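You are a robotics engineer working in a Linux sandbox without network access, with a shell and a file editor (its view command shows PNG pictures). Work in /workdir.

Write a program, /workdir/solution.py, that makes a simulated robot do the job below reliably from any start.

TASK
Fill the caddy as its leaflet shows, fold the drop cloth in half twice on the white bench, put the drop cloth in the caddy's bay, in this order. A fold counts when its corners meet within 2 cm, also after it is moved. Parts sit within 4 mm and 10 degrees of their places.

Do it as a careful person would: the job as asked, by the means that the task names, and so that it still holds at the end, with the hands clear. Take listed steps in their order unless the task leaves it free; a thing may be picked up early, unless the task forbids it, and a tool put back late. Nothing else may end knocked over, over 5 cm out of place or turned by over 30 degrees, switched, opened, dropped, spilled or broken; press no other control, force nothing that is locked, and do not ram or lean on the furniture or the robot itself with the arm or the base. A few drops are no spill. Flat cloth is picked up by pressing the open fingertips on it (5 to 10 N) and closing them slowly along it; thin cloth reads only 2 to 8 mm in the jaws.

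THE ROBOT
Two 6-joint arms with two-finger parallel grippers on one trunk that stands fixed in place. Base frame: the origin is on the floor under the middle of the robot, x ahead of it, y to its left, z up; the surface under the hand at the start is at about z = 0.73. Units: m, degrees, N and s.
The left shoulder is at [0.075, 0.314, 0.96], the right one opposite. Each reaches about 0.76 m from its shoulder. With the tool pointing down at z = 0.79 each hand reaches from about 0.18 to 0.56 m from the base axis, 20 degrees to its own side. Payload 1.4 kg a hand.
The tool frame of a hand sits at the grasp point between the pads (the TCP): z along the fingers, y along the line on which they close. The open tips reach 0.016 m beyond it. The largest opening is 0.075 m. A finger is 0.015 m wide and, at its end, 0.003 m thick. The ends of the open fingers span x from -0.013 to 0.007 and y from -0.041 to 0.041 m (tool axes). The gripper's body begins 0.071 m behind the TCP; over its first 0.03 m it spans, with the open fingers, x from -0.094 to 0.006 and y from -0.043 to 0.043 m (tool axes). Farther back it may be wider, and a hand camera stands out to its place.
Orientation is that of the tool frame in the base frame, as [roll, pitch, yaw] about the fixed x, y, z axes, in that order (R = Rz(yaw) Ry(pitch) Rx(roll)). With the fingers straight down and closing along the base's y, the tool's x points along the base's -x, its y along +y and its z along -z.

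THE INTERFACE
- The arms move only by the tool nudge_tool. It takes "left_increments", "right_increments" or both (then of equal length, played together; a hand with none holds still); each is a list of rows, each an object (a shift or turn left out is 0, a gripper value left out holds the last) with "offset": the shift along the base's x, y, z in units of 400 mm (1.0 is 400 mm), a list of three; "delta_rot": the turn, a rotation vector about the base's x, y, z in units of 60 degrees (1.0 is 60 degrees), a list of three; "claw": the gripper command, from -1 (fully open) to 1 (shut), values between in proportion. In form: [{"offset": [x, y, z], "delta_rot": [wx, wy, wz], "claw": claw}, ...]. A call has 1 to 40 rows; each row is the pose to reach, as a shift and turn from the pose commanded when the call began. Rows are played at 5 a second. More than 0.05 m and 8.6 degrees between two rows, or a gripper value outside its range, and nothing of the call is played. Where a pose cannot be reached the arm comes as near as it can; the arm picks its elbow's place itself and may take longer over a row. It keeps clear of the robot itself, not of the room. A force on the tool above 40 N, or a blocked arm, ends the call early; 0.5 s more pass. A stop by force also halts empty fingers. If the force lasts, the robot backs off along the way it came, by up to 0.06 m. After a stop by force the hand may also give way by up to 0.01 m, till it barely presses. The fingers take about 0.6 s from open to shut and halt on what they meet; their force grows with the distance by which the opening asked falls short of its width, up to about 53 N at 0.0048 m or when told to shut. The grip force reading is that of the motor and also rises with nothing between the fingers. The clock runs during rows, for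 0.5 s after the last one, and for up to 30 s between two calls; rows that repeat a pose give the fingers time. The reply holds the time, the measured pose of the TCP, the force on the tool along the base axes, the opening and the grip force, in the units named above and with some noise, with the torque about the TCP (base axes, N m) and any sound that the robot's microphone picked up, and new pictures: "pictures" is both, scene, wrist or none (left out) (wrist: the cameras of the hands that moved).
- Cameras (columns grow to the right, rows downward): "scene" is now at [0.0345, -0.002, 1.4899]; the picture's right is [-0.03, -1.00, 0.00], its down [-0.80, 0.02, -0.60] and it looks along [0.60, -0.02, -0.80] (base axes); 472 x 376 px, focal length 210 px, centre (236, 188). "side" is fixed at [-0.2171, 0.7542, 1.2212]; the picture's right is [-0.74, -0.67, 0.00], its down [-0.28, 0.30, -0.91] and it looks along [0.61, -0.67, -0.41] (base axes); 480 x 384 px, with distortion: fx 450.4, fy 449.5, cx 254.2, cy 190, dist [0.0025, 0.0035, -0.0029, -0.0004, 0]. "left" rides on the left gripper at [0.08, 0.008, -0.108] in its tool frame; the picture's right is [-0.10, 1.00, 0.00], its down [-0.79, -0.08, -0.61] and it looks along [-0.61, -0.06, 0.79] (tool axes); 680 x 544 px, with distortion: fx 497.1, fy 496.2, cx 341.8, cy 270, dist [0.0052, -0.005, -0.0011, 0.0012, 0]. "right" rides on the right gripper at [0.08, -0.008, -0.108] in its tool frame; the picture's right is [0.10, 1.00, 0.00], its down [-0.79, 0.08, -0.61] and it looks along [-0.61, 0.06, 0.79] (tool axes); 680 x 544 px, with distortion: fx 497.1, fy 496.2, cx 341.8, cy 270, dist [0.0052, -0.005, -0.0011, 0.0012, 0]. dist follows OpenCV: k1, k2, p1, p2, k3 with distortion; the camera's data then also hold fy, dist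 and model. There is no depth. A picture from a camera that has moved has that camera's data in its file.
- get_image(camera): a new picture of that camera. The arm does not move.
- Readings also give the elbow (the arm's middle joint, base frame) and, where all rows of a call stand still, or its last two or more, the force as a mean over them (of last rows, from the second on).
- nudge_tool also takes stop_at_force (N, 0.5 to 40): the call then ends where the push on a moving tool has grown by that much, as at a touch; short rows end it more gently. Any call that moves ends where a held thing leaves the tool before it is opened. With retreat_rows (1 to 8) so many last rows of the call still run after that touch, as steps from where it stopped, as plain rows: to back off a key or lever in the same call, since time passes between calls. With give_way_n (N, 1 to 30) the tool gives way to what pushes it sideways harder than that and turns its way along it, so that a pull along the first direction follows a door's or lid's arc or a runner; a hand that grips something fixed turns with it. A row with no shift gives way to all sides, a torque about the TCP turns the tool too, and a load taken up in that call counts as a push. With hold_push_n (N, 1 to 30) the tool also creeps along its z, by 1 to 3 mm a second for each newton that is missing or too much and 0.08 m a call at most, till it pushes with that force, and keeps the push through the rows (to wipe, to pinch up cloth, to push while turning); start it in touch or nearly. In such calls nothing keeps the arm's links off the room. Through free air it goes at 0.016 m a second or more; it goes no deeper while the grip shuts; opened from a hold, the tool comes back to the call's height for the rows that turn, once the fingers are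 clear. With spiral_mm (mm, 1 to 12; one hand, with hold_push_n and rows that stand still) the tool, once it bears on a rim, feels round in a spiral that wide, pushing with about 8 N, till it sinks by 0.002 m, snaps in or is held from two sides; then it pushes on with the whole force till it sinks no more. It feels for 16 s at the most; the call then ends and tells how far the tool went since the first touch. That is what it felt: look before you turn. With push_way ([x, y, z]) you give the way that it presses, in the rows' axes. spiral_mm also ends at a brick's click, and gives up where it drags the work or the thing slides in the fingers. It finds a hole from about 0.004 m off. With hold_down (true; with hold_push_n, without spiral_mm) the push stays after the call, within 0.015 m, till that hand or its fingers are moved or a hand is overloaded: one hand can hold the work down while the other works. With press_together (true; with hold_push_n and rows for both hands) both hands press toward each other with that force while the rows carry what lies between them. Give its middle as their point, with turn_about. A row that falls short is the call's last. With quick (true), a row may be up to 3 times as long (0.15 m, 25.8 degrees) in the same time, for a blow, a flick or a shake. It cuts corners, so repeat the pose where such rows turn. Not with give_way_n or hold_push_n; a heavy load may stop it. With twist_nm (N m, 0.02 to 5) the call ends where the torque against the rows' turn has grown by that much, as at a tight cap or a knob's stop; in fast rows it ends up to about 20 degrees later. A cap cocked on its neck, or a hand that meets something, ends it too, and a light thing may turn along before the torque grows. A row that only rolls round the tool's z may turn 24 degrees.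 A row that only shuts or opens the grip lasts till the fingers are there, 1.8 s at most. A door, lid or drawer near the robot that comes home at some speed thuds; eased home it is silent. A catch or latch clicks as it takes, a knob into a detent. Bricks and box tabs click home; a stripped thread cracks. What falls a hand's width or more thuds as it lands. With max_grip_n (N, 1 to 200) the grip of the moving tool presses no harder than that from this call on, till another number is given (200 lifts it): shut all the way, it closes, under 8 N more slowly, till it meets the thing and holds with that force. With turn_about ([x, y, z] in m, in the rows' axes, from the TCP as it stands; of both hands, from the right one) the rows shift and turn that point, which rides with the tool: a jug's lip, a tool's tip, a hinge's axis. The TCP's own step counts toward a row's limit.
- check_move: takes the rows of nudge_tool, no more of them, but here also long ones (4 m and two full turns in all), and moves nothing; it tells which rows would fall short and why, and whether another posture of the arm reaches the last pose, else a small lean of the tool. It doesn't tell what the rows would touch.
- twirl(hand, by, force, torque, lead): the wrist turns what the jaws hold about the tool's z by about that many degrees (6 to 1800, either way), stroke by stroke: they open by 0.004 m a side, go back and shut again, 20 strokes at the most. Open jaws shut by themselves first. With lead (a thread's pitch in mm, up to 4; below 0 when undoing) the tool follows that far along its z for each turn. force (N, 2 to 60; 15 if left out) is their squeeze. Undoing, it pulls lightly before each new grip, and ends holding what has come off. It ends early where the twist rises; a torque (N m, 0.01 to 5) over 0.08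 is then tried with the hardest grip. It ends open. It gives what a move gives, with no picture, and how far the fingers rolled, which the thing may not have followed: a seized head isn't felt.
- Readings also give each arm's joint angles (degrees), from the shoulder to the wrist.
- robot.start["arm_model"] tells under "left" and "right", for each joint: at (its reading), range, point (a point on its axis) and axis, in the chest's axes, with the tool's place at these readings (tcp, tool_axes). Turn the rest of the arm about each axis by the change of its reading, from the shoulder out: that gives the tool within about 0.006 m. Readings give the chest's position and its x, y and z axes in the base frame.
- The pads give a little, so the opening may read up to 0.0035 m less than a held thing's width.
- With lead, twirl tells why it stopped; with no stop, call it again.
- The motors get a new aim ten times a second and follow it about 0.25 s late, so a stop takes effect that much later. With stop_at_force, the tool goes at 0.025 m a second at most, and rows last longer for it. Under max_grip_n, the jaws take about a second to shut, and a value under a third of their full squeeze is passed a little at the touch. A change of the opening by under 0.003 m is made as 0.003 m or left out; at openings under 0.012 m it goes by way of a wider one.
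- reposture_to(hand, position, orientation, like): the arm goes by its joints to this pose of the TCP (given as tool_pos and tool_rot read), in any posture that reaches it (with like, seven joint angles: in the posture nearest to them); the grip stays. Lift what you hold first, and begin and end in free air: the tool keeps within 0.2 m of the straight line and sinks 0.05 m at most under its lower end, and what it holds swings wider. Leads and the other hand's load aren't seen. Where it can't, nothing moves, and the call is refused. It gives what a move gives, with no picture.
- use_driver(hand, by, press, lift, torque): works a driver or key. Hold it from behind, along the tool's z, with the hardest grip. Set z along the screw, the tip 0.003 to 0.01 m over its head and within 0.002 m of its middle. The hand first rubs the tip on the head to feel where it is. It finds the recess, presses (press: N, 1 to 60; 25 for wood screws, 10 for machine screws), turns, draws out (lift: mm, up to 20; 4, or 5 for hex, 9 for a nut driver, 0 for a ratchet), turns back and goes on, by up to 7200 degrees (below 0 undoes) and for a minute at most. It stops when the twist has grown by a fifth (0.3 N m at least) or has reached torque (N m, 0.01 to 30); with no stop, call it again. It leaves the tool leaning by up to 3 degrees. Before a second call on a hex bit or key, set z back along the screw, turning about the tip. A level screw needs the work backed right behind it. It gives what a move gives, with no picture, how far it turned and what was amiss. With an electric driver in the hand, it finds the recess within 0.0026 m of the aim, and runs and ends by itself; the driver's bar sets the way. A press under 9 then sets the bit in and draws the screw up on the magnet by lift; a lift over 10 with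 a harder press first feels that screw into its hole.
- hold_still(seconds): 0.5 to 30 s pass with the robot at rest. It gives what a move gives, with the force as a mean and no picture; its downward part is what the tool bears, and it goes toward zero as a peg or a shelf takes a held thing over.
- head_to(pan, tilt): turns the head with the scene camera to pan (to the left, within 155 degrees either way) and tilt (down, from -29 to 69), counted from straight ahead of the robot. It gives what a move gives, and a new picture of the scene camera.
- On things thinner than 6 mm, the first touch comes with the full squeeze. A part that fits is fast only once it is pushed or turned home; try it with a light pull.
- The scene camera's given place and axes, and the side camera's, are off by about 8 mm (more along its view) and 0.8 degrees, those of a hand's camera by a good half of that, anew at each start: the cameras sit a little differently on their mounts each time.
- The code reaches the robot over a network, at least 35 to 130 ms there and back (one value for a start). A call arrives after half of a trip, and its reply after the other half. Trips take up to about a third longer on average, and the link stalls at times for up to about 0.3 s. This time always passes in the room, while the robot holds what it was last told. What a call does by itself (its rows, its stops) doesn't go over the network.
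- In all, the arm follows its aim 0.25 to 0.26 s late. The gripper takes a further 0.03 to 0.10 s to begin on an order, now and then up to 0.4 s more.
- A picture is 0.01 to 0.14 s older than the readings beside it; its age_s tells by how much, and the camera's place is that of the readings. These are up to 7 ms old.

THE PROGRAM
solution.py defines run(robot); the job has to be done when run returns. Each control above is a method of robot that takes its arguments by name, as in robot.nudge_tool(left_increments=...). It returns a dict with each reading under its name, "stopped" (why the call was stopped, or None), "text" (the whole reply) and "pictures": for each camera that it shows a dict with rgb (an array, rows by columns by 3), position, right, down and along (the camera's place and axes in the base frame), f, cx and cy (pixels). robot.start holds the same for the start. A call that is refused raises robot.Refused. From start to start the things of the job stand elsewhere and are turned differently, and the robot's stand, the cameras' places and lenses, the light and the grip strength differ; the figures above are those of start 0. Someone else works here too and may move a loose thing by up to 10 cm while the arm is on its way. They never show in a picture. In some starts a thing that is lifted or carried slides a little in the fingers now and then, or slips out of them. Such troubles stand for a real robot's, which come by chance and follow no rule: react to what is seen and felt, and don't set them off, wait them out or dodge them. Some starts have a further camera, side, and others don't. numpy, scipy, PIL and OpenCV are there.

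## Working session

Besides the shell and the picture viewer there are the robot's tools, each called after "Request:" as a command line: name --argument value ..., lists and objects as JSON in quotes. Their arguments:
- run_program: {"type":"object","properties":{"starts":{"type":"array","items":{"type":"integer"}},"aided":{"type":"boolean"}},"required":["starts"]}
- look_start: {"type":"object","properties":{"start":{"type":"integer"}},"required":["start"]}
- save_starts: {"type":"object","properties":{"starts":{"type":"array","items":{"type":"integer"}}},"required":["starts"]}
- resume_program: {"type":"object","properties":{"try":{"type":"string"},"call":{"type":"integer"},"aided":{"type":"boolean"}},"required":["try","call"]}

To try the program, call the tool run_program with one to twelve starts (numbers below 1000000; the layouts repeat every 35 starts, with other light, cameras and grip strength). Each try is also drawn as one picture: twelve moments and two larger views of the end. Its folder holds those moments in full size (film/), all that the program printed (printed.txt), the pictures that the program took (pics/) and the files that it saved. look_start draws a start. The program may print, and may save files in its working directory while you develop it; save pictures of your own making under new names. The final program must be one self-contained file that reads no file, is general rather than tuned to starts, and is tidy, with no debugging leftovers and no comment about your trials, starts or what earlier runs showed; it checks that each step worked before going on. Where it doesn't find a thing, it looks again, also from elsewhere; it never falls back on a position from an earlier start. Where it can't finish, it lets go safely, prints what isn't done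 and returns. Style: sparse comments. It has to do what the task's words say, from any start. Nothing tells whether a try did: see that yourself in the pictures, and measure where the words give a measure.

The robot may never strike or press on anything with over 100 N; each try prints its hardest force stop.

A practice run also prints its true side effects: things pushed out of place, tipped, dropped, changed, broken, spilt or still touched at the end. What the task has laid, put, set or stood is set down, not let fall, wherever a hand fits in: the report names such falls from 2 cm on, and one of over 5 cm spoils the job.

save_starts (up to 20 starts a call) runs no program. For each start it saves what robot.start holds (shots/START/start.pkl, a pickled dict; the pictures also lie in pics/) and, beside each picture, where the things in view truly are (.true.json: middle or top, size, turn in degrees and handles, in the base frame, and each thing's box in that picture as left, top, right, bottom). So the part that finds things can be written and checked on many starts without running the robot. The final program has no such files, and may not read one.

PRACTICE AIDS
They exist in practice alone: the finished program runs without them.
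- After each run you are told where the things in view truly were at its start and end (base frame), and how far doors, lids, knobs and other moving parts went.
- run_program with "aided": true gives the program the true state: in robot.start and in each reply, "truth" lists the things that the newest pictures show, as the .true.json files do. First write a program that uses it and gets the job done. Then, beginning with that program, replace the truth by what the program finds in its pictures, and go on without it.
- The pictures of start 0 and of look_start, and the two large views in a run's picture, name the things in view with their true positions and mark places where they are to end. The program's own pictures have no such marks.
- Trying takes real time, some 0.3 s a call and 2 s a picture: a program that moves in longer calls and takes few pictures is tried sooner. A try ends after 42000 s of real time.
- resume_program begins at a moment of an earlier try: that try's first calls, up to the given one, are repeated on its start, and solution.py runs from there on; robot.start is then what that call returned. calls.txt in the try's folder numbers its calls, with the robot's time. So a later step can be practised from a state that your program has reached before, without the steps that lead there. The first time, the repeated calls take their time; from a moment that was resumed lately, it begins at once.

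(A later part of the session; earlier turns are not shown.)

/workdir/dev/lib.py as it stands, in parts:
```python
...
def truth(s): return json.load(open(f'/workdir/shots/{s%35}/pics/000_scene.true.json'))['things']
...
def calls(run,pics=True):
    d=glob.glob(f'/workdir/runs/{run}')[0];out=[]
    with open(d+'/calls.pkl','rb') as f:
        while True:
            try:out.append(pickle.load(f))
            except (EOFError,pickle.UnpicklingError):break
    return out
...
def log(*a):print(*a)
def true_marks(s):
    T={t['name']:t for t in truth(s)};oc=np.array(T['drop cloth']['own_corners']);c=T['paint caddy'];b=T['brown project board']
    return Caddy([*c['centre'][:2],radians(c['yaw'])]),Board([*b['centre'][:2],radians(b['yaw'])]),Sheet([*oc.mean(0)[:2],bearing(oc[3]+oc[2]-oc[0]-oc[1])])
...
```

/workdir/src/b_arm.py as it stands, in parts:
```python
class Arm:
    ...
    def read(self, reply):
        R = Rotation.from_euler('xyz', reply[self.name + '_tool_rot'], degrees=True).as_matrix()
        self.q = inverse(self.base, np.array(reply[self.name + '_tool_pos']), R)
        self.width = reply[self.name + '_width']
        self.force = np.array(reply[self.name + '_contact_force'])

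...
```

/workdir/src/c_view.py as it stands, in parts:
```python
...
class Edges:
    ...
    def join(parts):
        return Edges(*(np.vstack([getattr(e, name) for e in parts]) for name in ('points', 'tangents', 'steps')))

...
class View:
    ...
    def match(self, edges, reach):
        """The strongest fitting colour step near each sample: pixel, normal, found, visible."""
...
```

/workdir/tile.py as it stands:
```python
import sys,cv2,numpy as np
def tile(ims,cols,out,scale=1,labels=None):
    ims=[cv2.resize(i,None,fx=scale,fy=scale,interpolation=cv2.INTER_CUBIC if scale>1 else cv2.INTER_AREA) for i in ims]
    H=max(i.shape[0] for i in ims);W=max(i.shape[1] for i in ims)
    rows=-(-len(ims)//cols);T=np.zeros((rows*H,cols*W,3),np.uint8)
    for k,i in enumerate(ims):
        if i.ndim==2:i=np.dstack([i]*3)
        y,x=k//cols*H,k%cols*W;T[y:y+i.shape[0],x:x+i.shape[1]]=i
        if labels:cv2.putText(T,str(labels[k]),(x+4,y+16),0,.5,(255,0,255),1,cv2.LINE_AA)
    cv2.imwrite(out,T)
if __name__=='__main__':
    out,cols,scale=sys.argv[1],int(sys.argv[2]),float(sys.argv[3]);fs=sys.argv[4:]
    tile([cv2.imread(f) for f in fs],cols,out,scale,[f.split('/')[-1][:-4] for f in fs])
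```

```bash
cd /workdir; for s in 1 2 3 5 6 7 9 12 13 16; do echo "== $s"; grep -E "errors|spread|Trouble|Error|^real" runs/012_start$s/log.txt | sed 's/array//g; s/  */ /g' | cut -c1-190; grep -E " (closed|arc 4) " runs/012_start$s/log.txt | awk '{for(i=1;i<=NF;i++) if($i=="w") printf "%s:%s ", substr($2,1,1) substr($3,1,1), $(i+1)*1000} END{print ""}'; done
```

```text
== 1
 FOLD1 errors 0.05 [([-0.004, -0.002, 0.002]), ([-0.008, 0. , 0.002])] centre off [ 0.011 -0.009]
 FOLD2 spread 0.021 [[-4.0, 3.0, 3.0], [12.0, -8.0, -1.0], [-2.0, 1.0, -1.0], [-6.0, 4.0, -0.0]] off [-0.064 -0.094]
 BAY spread 0.134 0.016 0.045 [[-0.01, -0.058, 0.014], [0.055, 0.055, 0.007], [-0.013, -0.051, 0.007], [-0.015, -0.059, 0.007]]
real 1171
cl:2.2 cr:2.2 a4:2.2 a4:2.2 cl:7.7 cr:4.2 a4:3.2 a4:4.2 cr:4.5 a4:4.2 
== 2
 FOLD1 errors 0.044 [([-0.006, -0.001, 0.002]), ([-0.004, -0.001, 0.002])] centre off [ 0.003 -0.002]
 FOLD2 spread 0.118 [[10.0, -52.0, -1.0], [-20.0, -41.0, -1.0], [-25.0, 29.0, 3.0], [35.0, 63.0, -1.0]] off [-0.053 -0.049]
 if max(norm(p - q) for p in c for q in c) > .05: raise Trouble('fold 2 too bad')
<run_path>.Trouble: fold 2 too bad
real 968
cl:2.2 cr:2.2 a4:2.2 a4:2.2 cl:7.3 cr:2.2 a4:3.1 a4:2.2 
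== 3
 FOLD1 errors 0.05 [([-0.021, 0.012, 0.002]), ([-0.034, 0.011, 0. ])] centre off [0.027 0.009]
 if last == 4 and min(a.width for a in arms) < .0007: raise Trouble('lost')
<run_path>.Trouble: lost
real 695
cl:2.1 cr:2.1 a4:2.1 a4:2.1 cl:0 cr:1.8 a4:0 a4:1.8 
== 5
 FOLD1 errors 0.044 [([-0.004, 0.002, 0.002]), ([-0.005, 0.002, 0.001])] centre off [0.011 0.011]
 FOLD2 spread 0.145 [[6.0, -64.0, 0.0], [6.0, -50.0, 0.0], [45.0, 76.0, 0.0], [-58.0, 38.0, 0.0]] off [-0.077 -0.039]
 if max(norm(p - q) for p in c for q in c) > .05: raise Trouble('fold 2 too bad')
<run_path>.Trouble: fold 2 too bad
real 896
cl:2.3 cr:2.3 a4:2 a4:2.3 cr:33.7 cl:34 a4:3 a4:2.6 
== 6
 FOLD1 errors 0.05 [([-0.006, 0. , 0.002]), ([-0.011, 0.001, 0.002])] centre off [ 0.011 -0.009]
 FOLD2 spread 0.030 [[18.0, -8.0, -2.0], [-2.0, -2.0, 3.0], [-9.0, 5.0, 0.0], [-8.0, 5.0, -2.0]] off [-0.073 -0.097]
 BAY spread 0.263 0.016 0.055 [[0.123, -0.051, 0.001], [0.016, 0.178, 0.007], [-0.003, 0.179, 0.007], [-0.007, 0.166, 0.007]]
real 1447
cl:2 cr:2.2 a4:2 a4:2.2 cl:8.4 cr:6.4 a4:3.2 a4:6.2 cr:4.6 a4:4.2 
== 7
 FOLD1 errors 0.044 [([-0.003, 0.002, 0.002]), ([-0.003, 0.002, 0.001])] centre off [ 0.005 -0.003]
 FOLD2 spread 0.031 [[-7.0, 4.0, 2.0], [20.0, -9.0, -2.0], [-6.0, 1.0, -2.0], [-8.0, 5.0, 0.0]] off [-0.066 -0.104]
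 BAY spread 0.345 -0.012 0.052 [[0.002, 0.13, 0.007], [-0.039, -0.072, 0.03], [-0.171, -0.168, 0.001], [-0.164, -0.162, 0.017]]
real 1204
cl:2.2 cr:2.2 a4:2.2 a4:2.2 cl:7.4 cr:7.4 a4:3.2 a4:3.2 cr:5.8 a4:1.9 
== 9
 FOLD1 errors 0.05 [([-0.008, 0. , 0.001]), ([-0.008, 0. , 0.002])] centre off [ 0.006 -0.001]
 FOLD2 spread 0.028 [[-8.0, 0.0, 2.0], [17.0, -9.0, -1.0], [-2.0, 4.0, -1.0], [-7.0, 4.0, 0.0]] off [-0.067 -0.084]
 BAY spread 0.221 0.016 0.045 [[-0.0, -0.066, 0.018], [0.072, 0.143, 0.012], [-0.006, -0.052, 0.007], [-0.007, -0.061, 0.007]]
real 1135
cl:2.2 cr:2.2 a4:2.2 a4:2.2 cl:5.4 cr:3.5 a4:2.9 a4:3.5 cr:4.5 a4:4.2 
== 12
 FOLD1 errors 0.04 [([-0.009, 0. , 0.001]), ([-0.009, 0. , 0.002])] centre off [ 0.023 -0.023]
 FOLD2 spread 0.027 [[-7.0, -1.0, 2.0], [17.0, -7.0, -1.0], [-4.0, 3.0, -1.0], [-7.0, 5.0, 0.0]] off [-0.065 -0.103]
 BAY spread 0.219 -0.015 0.07 [[-0.003, -0.057, 0.007], [0.067, 0.151, 0.007], [0.069, 0.132, 0.007], [-0.012, 0.001, 0.007]]
real 1241
cl:2.2 cr:2.2 a4:2.2 a4:2 cl:3.2 cr:7.4 a4:3.2 a4:2.8 cr:12.4 a4:3.6 
== 13
 FOLD1 errors 0.05 [([0.028, 0.016, 0. ]), ([-0.004, 0.019, -0.001])] centre off [0.02 0.018]
 FOLD2 spread 0.038 [[-3.0, 23.0, -1.0], [11.0, -12.0, 2.0], [-5.0, -10.0, 2.0], [-3.0, -1.0, -1.0]] off [-0.062 -0.099]
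 BAY spread 0.145 0.016 0.04 [[-0.042, 0.071, 0.007], [-0.012, -0.063, 0.012], [0.001, -0.068, 0.007], [0.01, -0.057, 0.007]]
real 1138
cl:2.2 cr:2.5 a4:2.2 a4:2.2 cr:7.5 cl:6 a4:1.8 a4:3.5 cr:3.7 a4:3.5 
== 16
 FOLD1 errors 0.04 [([-0.01 , -0.002, 0.002]), ([-0.001, 0. , 0.002])] centre off [ 0.024 -0.029]
 FOLD2 spread 0.018 [[1.0, -8.0, 3.0], [4.0, 4.0, -2.0], [-8.0, 6.0, -2.0], [4.0, -2.0, 1.0]] off [-0.065 -0.094]
 if last == 4 and min(a.width for a in arms) < .0007: raise Trouble('lost')
<run_path>.Trouble: lost
real 965
cl:2.2 cr:1.8 a4:2.2 a4:1.7 cl:1.8 cr:11.1 a4:1.8 a4:10.8 cr:5.2 a4:0 
```

```bash
cd /workdir && cat > dev/hang.py <<'EOF'
import sys,re,numpy as np
for r in sys.argv[1:]:
    L=open(f'/workdir/runs/{r}/log.txt').read().split('\n'); print('==',r)
    tips=[];fold=1
    for l in L:
        m=re.match(r'\d+ arc (\d+) (\w+) p \[([^\]]*)\]',l)
        if m: tips.append(np.array(m[3].split(),float)); k=m[1]
        if 'CLOTH arc' in l:
            c=np.array(eval(l[l.index('[['):l.index(']]')+2]))
            if k in('4','5','7','9') and len(tips)==2 and fold==2:
                mid=np.mean(tips,0); e=(tips[0]-tips[1])*[1,1,0]; d=np.linalg.norm(e); e/=d; n=np.array([e[1],-e[0],0])
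                print(k,'z',int(1000*tips[1][2]-730),'d %d'%(1000*d),' '.join(str(tuple(int(v) for v in np.round(1000*np.array([(p-mid)@n,(p-mid)@e+d/2,p[2]-.73])))).replace(' ','') for p in c))
            tips=[]
        if 'errors' in l: fold=2
EOF
python dev/hang.py 012_start{1,2,6,7,9,12,16}
python - <<'EOF'
exec(open('/workdir/dev/lib.py').read())
import re
rows=[]
for s in (1,9,12,16):
    C=calls(f'012_start{s}');L=open(f'/workdir/runs/012_start{s}/log.txt').read().split('\n')
    n=[int(l.split()[2]) for l in L if l.strip().startswith('CLOTH packet')][0]
    m=[int(l.split()[2]) for l in L if l.strip().startswith('CLOTH look2')][0]
    k=[int(l.split()[0]) for l in L if re.match(r'\d+ arc 7',l)][2]
    row=[]
    for j,cam in ((k,'left'),(m,'left'),(n,'right')):
        while cam not in (C[j][2].get('pictures') or {}): j-=1
        im=cv2.imdecode(C[j][2]['pictures'][cam]['rgb'],1)[...,::-1][0:400,60:620]
        row.append(cv2.resize(np.clip(im*(190/np.percentile(im,80)),0,255).astype(np.uint8),(448,320),interpolation=cv2.INTER_AREA))
    rows.append(np.hstack(row))
cv2.imwrite('/tmp/s.png',np.vstack(rows))
EOF
```

```text
== 012_start1
4 z 179 d 173 (-15,-20,30) (8,-30,33) (-4,-22,29) (-9,-18,28)
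5 z 185 d 175 (-10,-17,35) (3,-26,38) (0,-19,33) (-5,-14,33)
5 z 179 d 167 (-14,-16,30) (4,-24,31) (-2,-18,27) (-6,-15,26)
5 z 179 d 174 (-17,-13,31) (4,-22,30) (-3,-14,27) (-8,-12,27)
7 z 184 d 170 (-15,-16,36) (6,-25,37) (-1,-17,33) (-7,-14,32)
9 z 133 d 173 (-45,-19,2) (-10,-27,1) (-36,-18,1) (-42,-16,1)
== 012_start2
4 z 176 d 169 (-23,-13,29) (11,-15,29) (16,33,3) (-61,67,1)
5 z 184 d 172 (-21,-16,37) (8,-20,37) (16,39,3) (-60,67,1)
5 z 178 d 164 (-19,-10,30) (11,-14,30) (14,45,4) (-61,78,1)
5 z 180 d 172 (-24,-8,31) (2,-11,31) (13,51,3) (-63,85,1)
7 z 183 d 169 (-23,-5,35) (-7,-9,35) (-36,60,4) (-82,97,1)
9 z 132 d 168 (29,-4,1) (50,-15,1) (7,57,1) (-43,96,1)
== 012_start6
4 z 179 d 165 (-11,-33,39) (11,-31,37) (9,-23,30) (4,-25,32)
5 z 182 d 172 (-26,-26,41) (14,-24,39) (11,-18,34) (-9,-21,34)
5 z 180 d 158 (-9,-32,41) (13,-29,39) (4,-24,33) (2,-25,34)
5 z 180 d 164 (-19,-30,39) (10,-27,37) (-1,-20,31) (-5,-23,32)
7 z 182 d 166 (-11,-21,36) (5,-21,39) (0,-12,27) (-5,-13,25)
9 z 133 d 165 (2,-24,1) (36,-22,2) (40,-13,2) (38,-14,1)
== 012_start7
4 z 178 d 167 (-3,-24,31) (24,-36,38) (5,-31,25) (1,-25,26)
5 z 182 d 168 (-6,-27,37) (26,-38,44) (1,-31,30) (-3,-25,31)
5 z 178 d 162 (-7,-27,31) (25,-36,37) (0,-31,26) (-4,-26,26)
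5 z 181 d 166 (-1,-21,34) (27,-31,39) (8,-26,28) (3,-20,28)
7 z 182 d 163 (-12,-22,36) (22,-34,43) (-3,-27,31) (-7,-23,31)
9 z 134 d 164 (-44,-27,1) (11,-37,1) (-39,-30,1) (-42,-25,1)
== 012_start9
4 z 179 d 167 (-16,-27,33) (23,-26,40) (17,-21,32) (0,-18,31)
5 z 182 d 172 (-3,-18,34) (23,-20,41) (21,-12,34) (5,-13,33)
5 z 181 d 167 (-14,-17,32) (16,-18,38) (16,-12,31) (-2,-11,30)
5 z 179 d 170 (-9,-14,31) (18,-17,37) (17,-9,30) (2,-9,29)
7 z 183 d 168 (-3,-15,36) (20,-18,42) (17,-11,35) (5,-11,34)
9 z 134 d 168 (-25,-18,2) (12,-20,1) (-15,-15,1) (-23,-15,1)
== 012_start12
4 z 176 d 156 (-14,-40,33) (4,-40,36) (1,-32,26) (-10,-32,27)
5 z 183 d 163 (-19,-37,40) (10,-36,43) (6,-28,34) (-14,-28,33)
5 z 178 d 151 (-20,-40,36) (14,-38,38) (8,-30,29) (-12,-32,29)
5 z 178 d 157 (-21,-37,35) (3,-36,37) (-1,-28,28) (-9,-28,30)
7 z 183 d 158 (-23,-33,41) (7,-33,44) (4,-25,35) (-19,-24,35)
9 z 135 d 157 (-39,-38,1) (3,-36,1) (-30,-30,1) (-38,-28,1)
== 012_start16
4 z 178 d 173 (-28,-44,49) (3,-27,32) (1,-27,29) (-19,-35,48)
5 z 185 d 176 (-28,-41,56) (5,-24,39) (4,-25,36) (-19,-31,55)
5 z 178 d 164 (-26,-42,48) (3,-22,31) (2,-26,29) (-16,-33,48)
5 z 180 d 167 (-32,-42,53) (-1,-23,34) (-2,-27,33) (-18,-35,52)
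7 z 181 d 172 (-30,-31,48) (-8,-11,31) (-9,-15,30) (-22,-22,48)
9 z 133 d 169 (-40,-40,6) (-33,-20,1) (-45,-23,1) (-36,-31,7)
```

View /tmp/s.png

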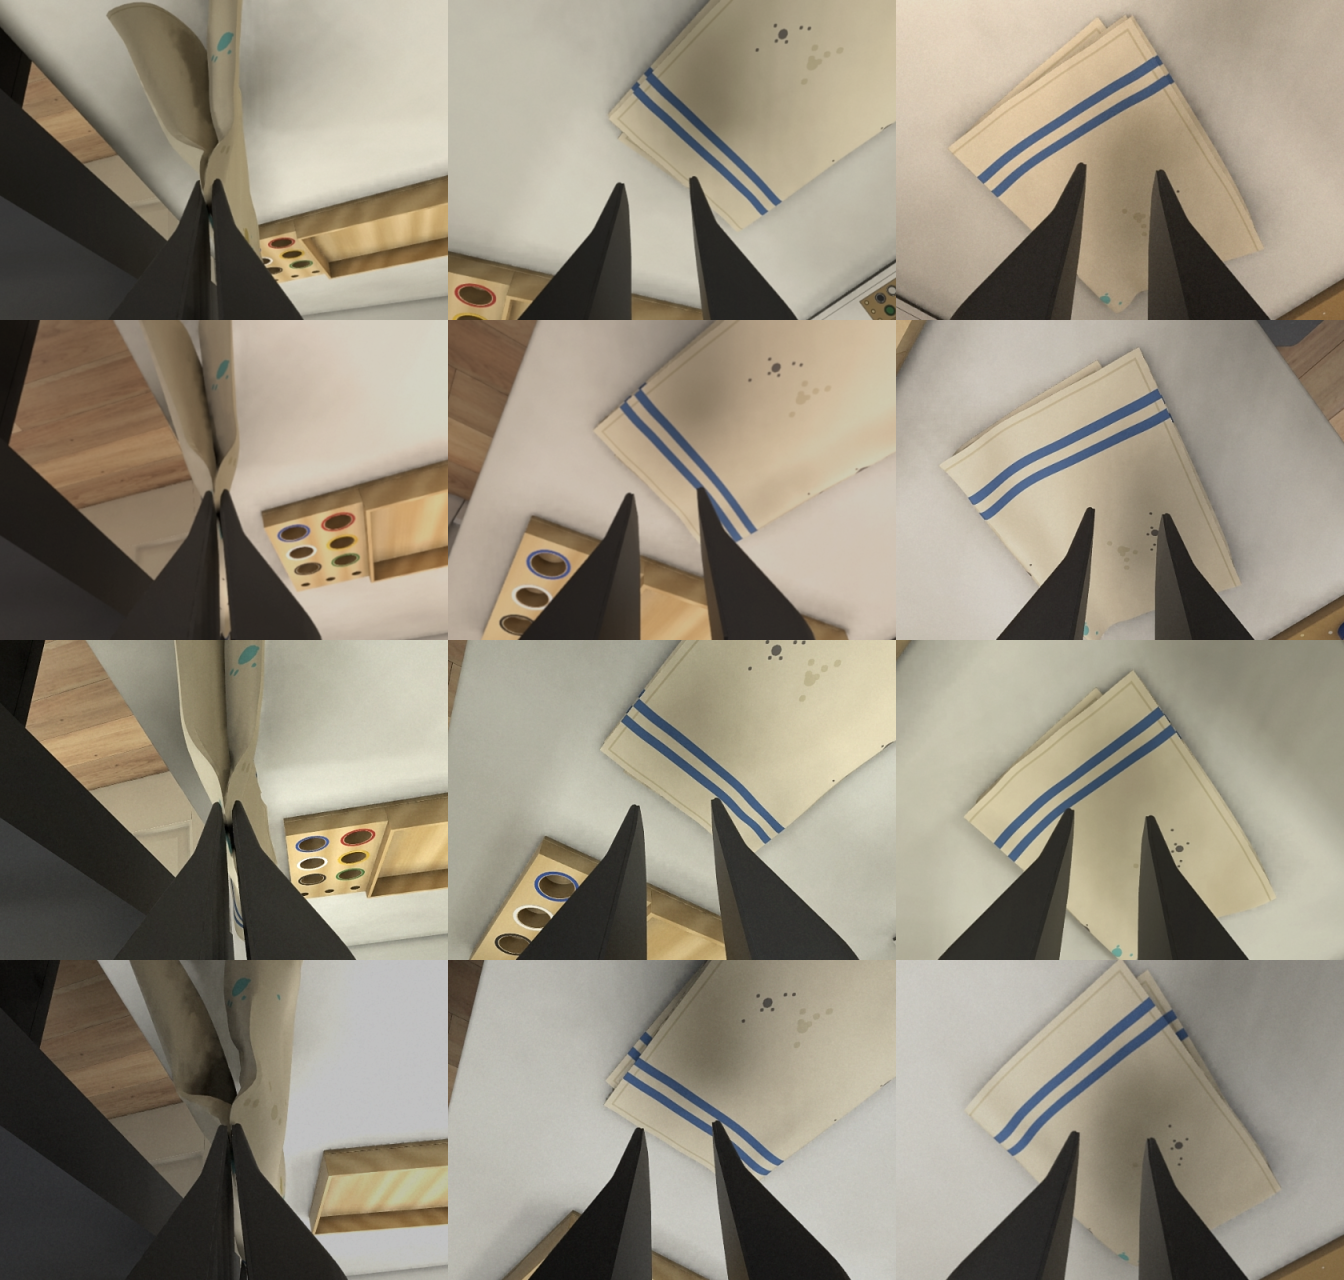

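```bash
cd /workdir && for s in 3 13 1; do echo == $s; head -15 runs/012_start$s/log.txt | cut -c1-150; done; W=330 CROP=140,60,540,360 python dev/grid.py 012 left,right over,eased,"arc 4","arc 7" 3 13
```

```text
== 3
   GAPS 0.000 2/3 | 0/0
7 over left p [0.4892 0.1185 0.7508] pitch 11.8 F [-7.3  3.8  1.9] w 0.0499 g 0.1 stop None
7 over right p [ 0.4871 -0.1502  0.7493] pitch 15.0 F [ 0.8 -0.6  2.4] w 0.0499 g 0.1 stop None
   goal [array([0.4892, 0.118 , 0.7465]), array([ 0.4869, -0.1491,  0.7467])] [0.05, 0.05]
8 touched left p [0.49   0.1176 0.7493] pitch 11.7 F [-3.1  2.8  5.7] w 0.0499 g 0.1 stop None
8 touched right p [ 0.4874 -0.1503  0.7456] pitch 14.9 F [-2.  -1.5  4.7] w 0.0499 g 0.0 stop None
9 pressed left p [0.4891 0.1182 0.7487] pitch 11.6 F [ 5.2 -1.1 11.1] w 0.0499 g 0.1 stop None
9 pressed right p [ 0.4871 -0.1519  0.7449] pitch 14.8 F [ 0.  -1.1  8.1] w 0.0499 g 0.0 stop None
10 closed left p [0.4889 0.1183 0.7486] pitch 11.6 F [ 1.9 -0.1 10.2] w 0.0021 g 54.9 stop None
10 closed right p [ 0.4848 -0.1528  0.7445] pitch 14.7 F [ 0.9  0.3 10.1] w 0.0021 g 51.4 stop None
11 eased left p [0.4894 0.1177 0.7497] pitch 11.6 F [-5.6  3.3  1.7] w 0.0021 g 54.8 stop None
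11 eased right p [ 0.4849 -0.1514  0.7464] pitch 14.6 F [-2.3 -1.2  2.6] w 0.0021 g 51.3 stop None
   CLOTH pinched 12 t 24 [[0.352, 0.148, 0.732], [0.312, -0.147, 0.731], [0.671, -0.171, 0.731], [0.671, 0.128, 0.731]] 0.75 0.88
   GAPS 0.001 -1/6 0/2 0/1 0/0 | 0/4 -14/16 -11/9 -7/30
13 arc 4 left p [0.4853 0.1167 0.9498] pitch 16.1 F [-6.4  2.1 -3.4] w 0.0021 g 54.7 stop None
== 13
   GAPS 0.000 3/9 | 0/0
6 over left p [0.4408 0.2699 0.7507] pitch 5.6 F [-1.2  0.2  1.8] w 0.0500 g 0.0 stop None
6 over right p [0.4416 0.0055 0.751 ] pitch 15.2 F [-4.7 -4.5  2.4] w 0.0500 g 0.1 stop None
   goal [array([0.4402, 0.2699, 0.7461]), array([0.4395, 0.0043, 0.7467])] [0.05, 0.05]
7 touched left p [0.4415 0.269  0.7472] pitch 5.5 F [-2.5  0.8  6. ] w 0.0500 g 0.4 stop None
7 touched right p [0.4405 0.0048 0.7473] pitch 14.9 F [ 0.6 -0.1  5.6] w 0.0500 g 0.0 stop None
8 pressed left p [0.441  0.2688 0.747 ] pitch 5.5 F [2.3 0.1 8.6] w 0.0500 g 0.2 stop None
8 pressed right p [0.4399 0.0039 0.746 ] pitch 14.8 F [0.8 0.3 8.9] w 0.0500 g 0.0 stop None
9 closed left p [0.4384 0.2698 0.7466] pitch 5.3 F [ 0.2  1.1 10.9] w 0.0022 g 49.8 stop None
9 closed right p [0.4373 0.0026 0.7459] pitch 14.8 F [-1.  -1.3  8.3] w 0.0025 g 35.4 stop None
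10 eased left p [0.4382 0.2704 0.7478] pitch 4.8 F [-0.3  0.3  3.3] w 0.0022 g 49.7 stop None
10 eased right p [0.4384 0.0045 0.7479] pitch 14.8 F [-5.1 -4.5  0.6] w 0.0022 g 34.9 stop None
   CLOTH pinched 11 t 23 [[0.291, 0.292, 0.732], [0.264, -0.004, 0.731], [0.621, -0.02, 0.731], [0.623, 0.278, 0.731]] 0.749 0.89
   GAPS 0.001 1/4 15/16 9/11 4/17 | 0/2 0/0 0/0 0/0
12 arc 4 left p [0.4369 0.2692 0.9573] pitch 3.9 F [ 2.   0.3 -3.8] w 0.0022 g 49.8 stop None
== 1
   GAPS 0.000 0/0 | 0/0
5 over left p [0.3984 0.1194 0.7512] pitch 15.2 F [ 1.  -0.2  2.1] w 0.0499 g 0.0 stop None
5 over right p [ 0.3991 -0.1485  0.751 ] pitch 15.3 F [-0.6 -0.6  2.8] w 0.0499 g 0.2 stop None
   goal [array([0.3973, 0.1191, 0.7467]), array([ 0.3984, -0.1489,  0.7467])] [0.05, 0.05]
6 touched left p [0.3992 0.1181 0.7489] pitch 15.4 F [-0.8  1.8  7.4] w 0.0499 g 0.1 stop None
6 touched right p [ 0.3996 -0.1483  0.7469] pitch 15.3 F [ 0.1 -0.8  5.4] w 0.0499 g 0.0 stop None
7 pressed left p [0.399  0.1194 0.7482] pitch 15.3 F [-1.2  0.9  8.5] w 0.0499 g 0.6 stop None
7 pressed right p [ 0.3991 -0.149   0.7464] pitch 15.3 F [1.3 0.6 7.8] w 0.0499 g 0.0 stop None
8 closed left p [0.4003 0.1191 0.7489] pitch 15.1 F [ 0.6 -0.4  9.6] w 0.0022 g 43.9 stop None
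8 closed right p [ 0.3993 -0.149   0.7463] pitch 15.2 F [1.8 0.4 9.3] w 0.0022 g 45.1 stop None
9 eased left p [0.4008 0.1186 0.7495] pitch 15.2 F [0.1 0.6 4.2] w 0.0022 g 44.1 stop None
9 eased right p [ 0.3996 -0.1483  0.747 ] pitch 15.1 F [1.9 0.8 3.4] w 0.0022 g 45.4 stop None
   CLOTH pinched 10 t 22 [[0.238, 0.134, 0.731], [0.217, -0.162, 0.731], [0.575, -0.173, 0.731], [0.581, 0.126, 0.731]] 0.747 0.91
   GAPS 0.000 0/0 0/0 0/0 0/0 | -3/4 -11/9 -7/13 -1/29
11 arc 4 left p [0.3996 0.1176 0.9558] pitch 15.5 F [-1.1  0.7 -3. ] w 0.0022 g 43.8 stop None
```

View /tmp/s.png

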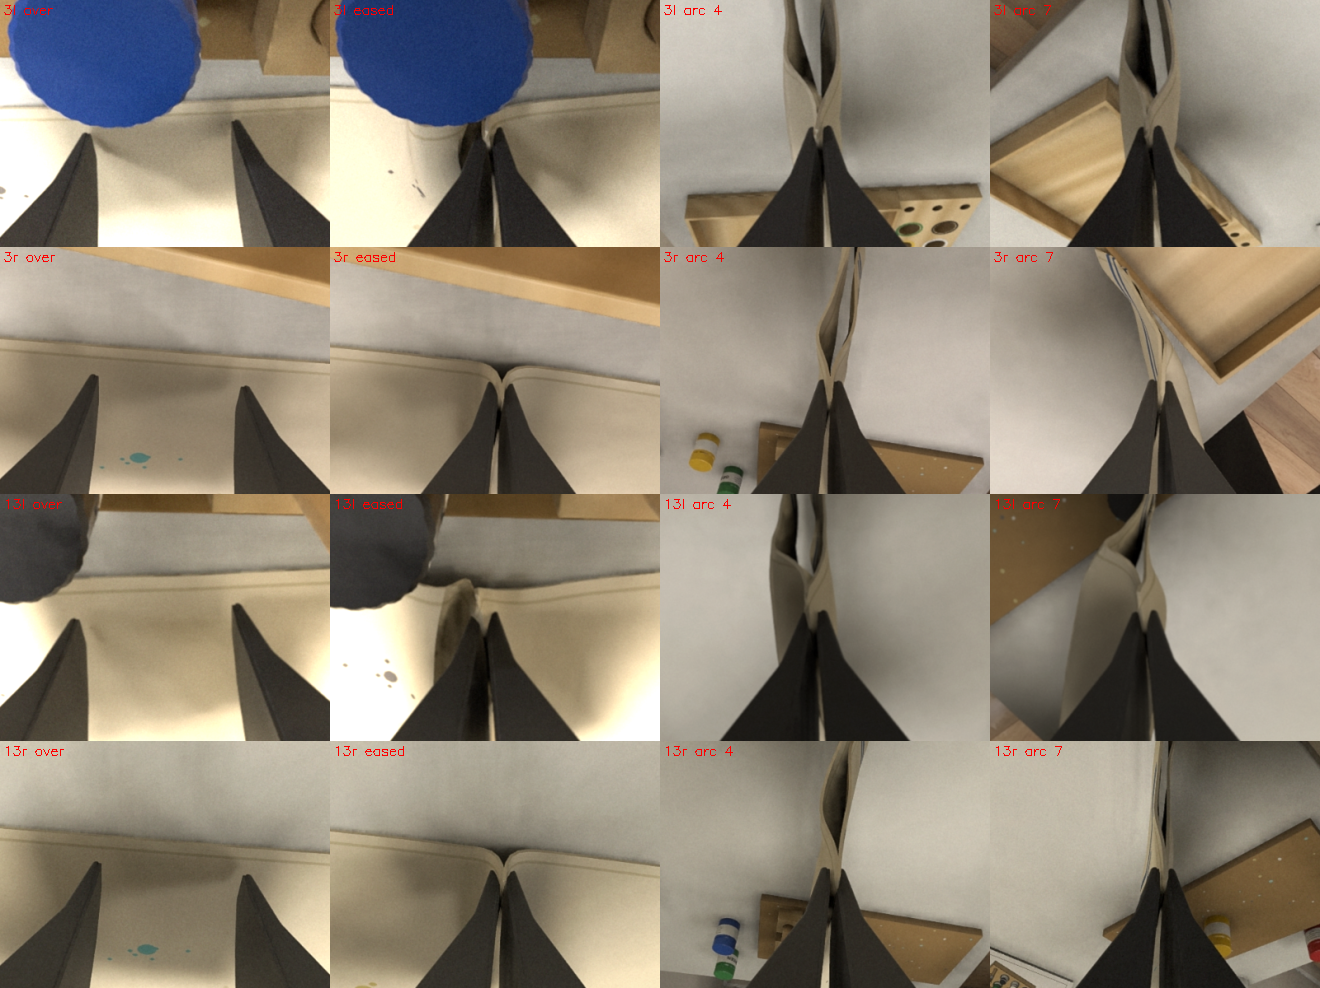

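```bash
cd /workdir && python - <<'EOF'
exec(open('/workdir/dev/lib.py').read())
import re
for run in sorted(glob.glob('runs/01[012]_start*'),key=lambda r:(r[5:8],int(r.split('start')[1]))):
    s=int(run.split('start')[1]);L=open(run+'/log.txt').read().split('\n')
    oc=np.array([t for t in truth(s) if t['name']=='drop cloth'][0]['own_corners'])
    P=[l for l in L if 'CLOTH pinched' in l]
    if not P: continue
    l=P[0];c=np.array(eval(l[l.index('[['):l.index(']]')+2]))
    e=[l for l in L if 'errors' in l]
    z=lambda tag,h:[re.search(r'p \[([^\]]*)\] pitch (\S+) F \[([^\]]*)\] w (\S+)',l) for l in L if re.match(r'\d+ %s %s'%(tag,h),l)][0]
    d=[ '%s dz %.1f p%s'%(h[0],1000*(float(z('over',h)[1].split()[2])-float(z('pressed',h)[1].split()[2])),z('over',h)[2]) for h in('left','right')]
    print(run[5:8],s,'dx',((c-oc)[:,0]*1000).round().astype(int),d,'w',z('over','left')[4],re.sub(r'array|\s+|0\.0?','',e[0][e[0].index('['):e[0].rindex(')]')]) if e else '')
EOF
W=265 CROP=190,80,490,330 O=/tmp/a.png python dev/grid.py 012 left over,eased 1 2 5 6 7;W=265 CROP=190,80,490,330 O=/tmp/b.png python dev/grid.py 012 left over,eased 9 12 16 3 13; python -c "
import cv2,numpy as np
a,b=[cv2.imread('/tmp/%s.png'%k) for k in 'ab'];cv2.imwrite('/tmp/s.png',np.hstack([a,b]))"
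```

```text
010 1 dx [ 19  18 -21 -21] ['l dz 0.5 p15.1', 'r dz 2.3 p15.0'] w 0.0451 [([-02,02,02]),([-08,02,01]
010 2 dx [ 18  40 -45 -21] ['l dz 1.2 p15.1', 'r dz 2.3 p15.0'] w 0.0599 [([-06,07,01]),([-04,06,01]
010 3 dx [ 18  18 -23 -22] ['l dz 0.9 p6.9', 'r dz 3.6 p19.9'] w 0.0450 [([-04,03,02]),([-03,03,01]
010 6 dx [  4  17 -17  -6] ['l dz 5.0 p6.4', 'r dz 4.5 p5.6'] w 0.0378 [([-62,-02,01]),([-57,-03,]
010 9 dx [  7  13 -13 -19] ['l dz 3.3 p14.5', 'r dz 2.2 p5.5'] w 0.0381 [([-77,-17,]),([-52,-19,01]
010 12 dx [ 18  21 -16 -20] ['l dz 3.1 p15.0', 'r dz 1.6 p14.9'] w 0.0450 [([-05,03,02]),([-1,02,02]
010 13 dx [ 33  15 -22 -44] ['l dz 2.7 p27.0', 'r dz 3.6 p5.7'] w 0.0500 [([-29,18,]),([-08,-01,02]
010 16 dx [ 18   2 -39 -20] ['l dz 2.6 p29.6', 'r dz 9.7 p25.2'] w 0.0399 [([-1,01,02]),([-16,-,01]
011 1 dx [ 18  16 -44 -21] ['l dz 0.6 p14.8', 'r dz 3.5 p15.0'] w 0.0499 [([-04,16,]),([-26,15,-02]
011 2 dx [ 22  18 -19 -20] ['l dz 1.3 p15.0', 'r dz 2.3 p15.3'] w 0.0501 [([-06,01,02]),([-08,01,01]
011 3 dx [ 24  22 -17 -18] ['l dz 0.7 p15.1', 'r dz 4.4 p15.0'] w 0.0499 [([-37,,02]),([-05,02,01]
011 5 dx [ 19  15 -25 -23] ['l dz 1.4 p14.9', 'r dz 2.9 p15.0'] w 0.0502 [([-08,,01]),([-04,-01,02]
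011 6 dx [ 16  14 -25 -23] ['l dz 1.3 p12.0', 'r dz 3.6 p15.0'] w 0.0500 [([-05,04,02]),([-17,04,01]
011 9 dx [ 21  26 -14 -20] ['l dz 2.1 p15.0', 'r dz 1.3 p14.9'] w 0.0499 [([-33,,03]),([-37,,05]
011 13 dx [ 19  15 -24 -22] ['l dz 1.1 p5.4', 'r dz 3.6 p15.1'] w 0.0500 [([-06,01,01]),([-04,01,02]
011 16 dx [ 14   7 -35 -25] ['l dz 1.0 p8.6', 'r dz 7.6 p15.1'] w 0.0498 [([-09,-04,01]),([-01,-,02]
012 1 dx [ 43  20 -18 -12] ['l dz 3.0 p15.2', 'r dz 4.6 p15.3'] w 0.0499 [([-04,-02,02]),([-08,,02]
012 2 dx [ 18  20 -23 -21] ['l dz 0.7 p15.0', 'r dz 3.9 p14.8'] w 0.0440 [([-06,-01,02]),([-04,-01,02]
012 3 dx [ 57  15 -22 -22] ['l dz 2.1 p11.8', 'r dz 4.4 p15.0'] w 0.0499 [([-21,12,02]),([-34,11,]
012 5 dx [ 20  20 -24 -19] ['l dz 3.5 p15.0', 'r dz 4.2 p14.8'] w 0.0439 [([-04,02,02]),([-05,02,01]
012 6 dx [ 18  17 -22 -22] ['l dz 0.8 p14.4', 'r dz 4.2 p15.2'] w 0.0500 [([-06,,02]),([-11,01,02]
012 7 dx [ 22  20 -21 -21] ['l dz 3.2 p0.3', 'r dz 4.0 p14.8'] w 0.0442 [([-03,02,02]),([-03,02,01]
012 9 dx [ 19  20 -17 -21] ['l dz 1.8 p14.9', 'r dz 1.9 p15.1'] w 0.0499 [([-08,,01]),([-08,,02]
012 12 dx [ 21  21 -19 -16] ['l dz 3.6 p14.5', 'r dz 1.3 p15.0'] w 0.0400 [([-09,,01]),([-09,,02]
012 13 dx [ 46  17 -22 -20] ['l dz 3.7 p5.6', 'r dz 5.0 p15.2'] w 0.0500 [([28,16,]),([-04,19,-01]
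012 16 dx [ 19  16 -20 -18] ['l dz 2.0 p9.0', 'r dz 9.6 p15.0'] w 0.0400 [([-1,-02,02]),([-01,,02]
```

View /tmp/s.png

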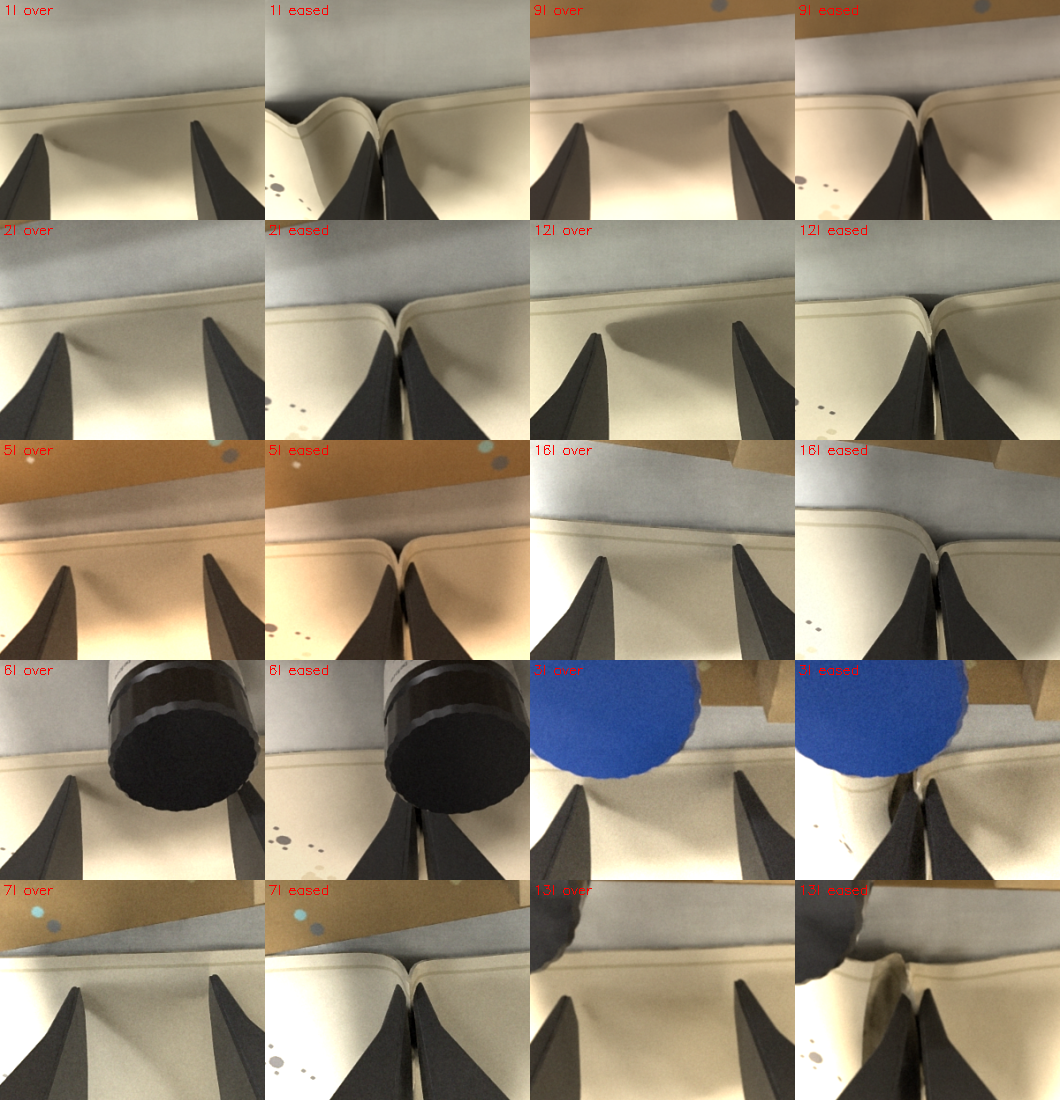

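```bash
cd /workdir && python - <<'EOF'
exec(open('/workdir/dev/lib.py').read())
for n,k,r in calls('012_start5'):
    if r.get('stopped'): print(r['stopped'],'|',r['text'][:300]); print(k['left_increments'][:2])
EOF
sed -i 's/ns=sorted(\(.*\))$/ns=sorted(\1); k=k%max(len(ns),1)/' dev/grid.py; W=300 CROP=110,0,570,345 python dev/grid.py 012 right over:0:-1,eased:0:-1,lifted,end 1 6 9 13
```

```text
stopped in row 2 (left hand): the held thing left the tool; the commanded pose is now the measured one | time: 76.9
left_tool_pos: [0.3559, 0.1067, 0.7475]
left_tool_rot: [-179.7, 25.1, 124.0]
left_contact_force: [-0.3, 1.2, 3.1]
left_mean force: [-1.66, 0.91, 18.01]
left_wrist_torque: [-0.02, 0.01, 0.04]
left_width: 0.034
left_grip_force: 0.0
left_joint angles: [30.9, 29.4, 0.0, 128.7, -1.0, 79.3, -23
[{'offset': [0.0, 0.0, 0.0], 'delta_rot': [0.0, 0.0, 0.0], 'claw': -0.11111111111111138}, {'offset': [0.0, 0.0, 0.0], 'delta_rot': [0.0, 0.0, 0.0], 'claw': 0.11111111111111094}]
```

View /tmp/s.png

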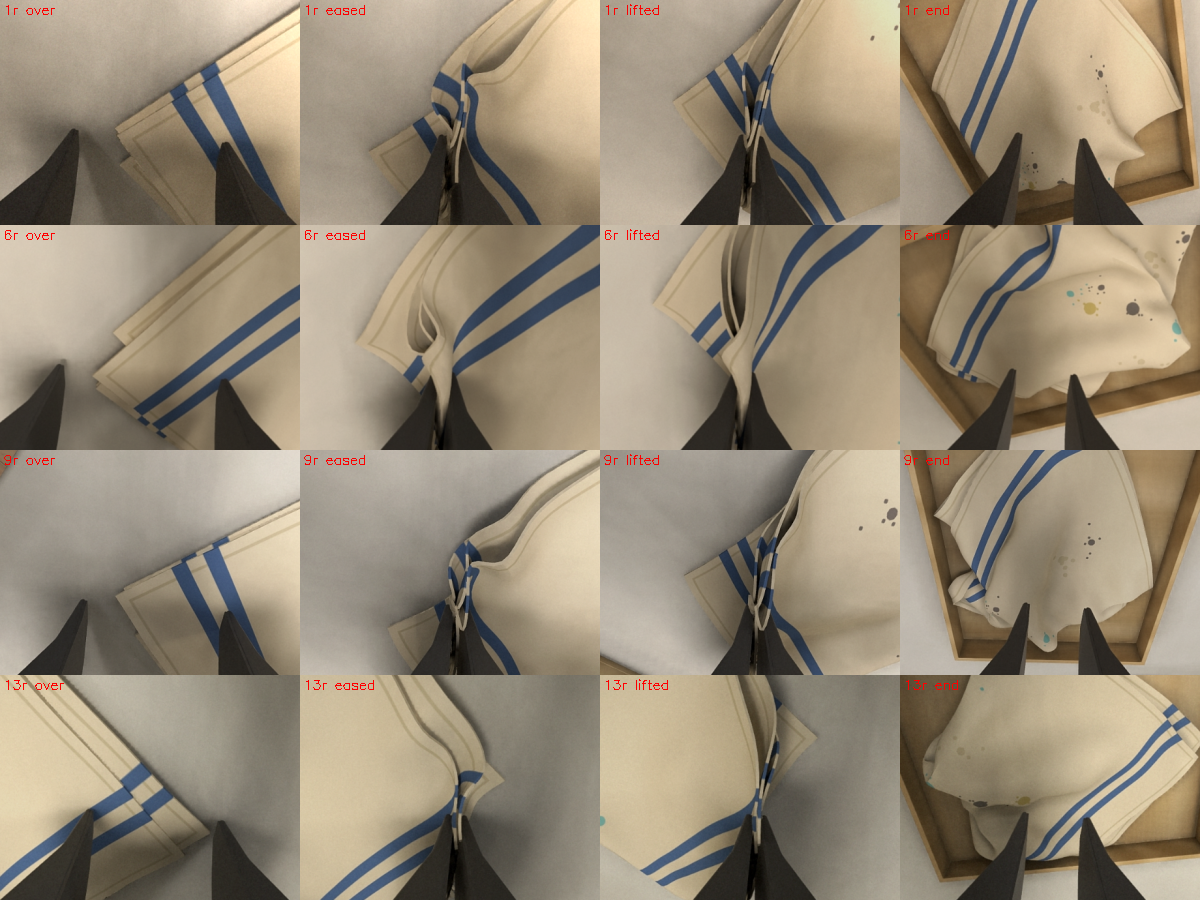

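```bash
cd /workdir && for s in 1 6 9 13; do echo == $s; grep -B7 -E "CLOTH pinched" runs/012_start$s/log.txt | tail -8 | grep -E "over|touched|pressed|closed|eased" | sed 's/stop None//; s/right p//' | cut -c1-110; done
```

```text
== 1
61 over  [ 0.3212 -0.1046  0.749 ] pitch 1.8 F [-1.8 -0.9  1.6] w 0.0608 g 0.1 
62 touched  [ 0.3219 -0.1032  0.7478] pitch 1.9 F [-5.4 -2.7  6.7] w 0.0608 g 0.2 
63 pressed  [ 0.3218 -0.1048  0.7467] pitch 1.6 F [-0.2 -0.4 13.8] w 0.0608 g 0.1 
64 closed  [ 0.3404 -0.0908  0.7471] pitch 0.8 F [-3.2 -2.9 12.9] w 0.0045 g 13.4 
65 eased  [ 0.343  -0.0891  0.7495] pitch 1.0 F [-3.5 -2.9  1.3] w 0.0042 g 12.6 
== 6
60 over  [ 0.4515 -0.1211  0.7506] pitch 2.0 F [-0.4 -1.1  2.7] w 0.0708 g 0.1 
61 touched  [ 0.4543 -0.1213  0.7474] pitch 2.0 F [-6.5 -3.   4.1] w 0.0708 g 0.3 
62 pressed  [ 0.4531 -0.1209  0.7452] pitch 2.1 F [-2.2 -2.3 11.8] w 0.0708 g 0.1 
63 closed  [ 0.4396 -0.0992  0.7466] pitch 1.3 F [ 5.7 -0.1 13.5] w 0.0046 g 16.7 
64 eased  [ 0.4387 -0.0987  0.7486] pitch 0.8 F [7.2 2.1 3.5] w 0.0044 g 15.3 
== 9
62 over  [ 0.3204 -0.0938  0.7505] pitch 1.5 F [-0.5  1.1  3.4] w 0.0611 g 0.0 
63 touched  [ 0.3216 -0.092   0.7489] pitch 2.4 F [-0.9  0.4  7.2] w 0.0611 g 0.1 
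64 pressed  [ 0.321  -0.0936  0.7469] pitch 2.5 F [-1.3 -0.6 17.2] w 0.0611 g 0.1 
65 closed  [ 0.3419 -0.0781  0.7481] pitch 1.8 F [-3.7 -1.5 16.5] w 0.0045 g 17.0 
66 eased  [ 0.343  -0.0772  0.7498] pitch 2.1 F [-1.2 -2.6  5.4] w 0.0045 g 16.1 
== 13
62 over  [0.3201 0.1428 0.7518] pitch 5.2 F [ 5.   7.7 -0.5] w 0.0558 g 0.5 
63 touched  [0.3212 0.1481 0.7501] pitch 5.8 F [-0.2 -1.6  4.1] w 0.0560 g 0.2 
64 pressed  [0.3218 0.1477 0.7475] pitch 5.7 F [ 0.5  3.9 14.1] w 0.0558 g 0.0 
65 closed  [0.3386 0.1343 0.7482] pitch 6.0 F [-5.3 -6.1 13. ] w 0.0037 g 49.8 
66 eased  [0.3394 0.1343 0.753 ] pitch 6.3 F [3.8 5.5 0.5] w 0.0035 g 50.1 
```

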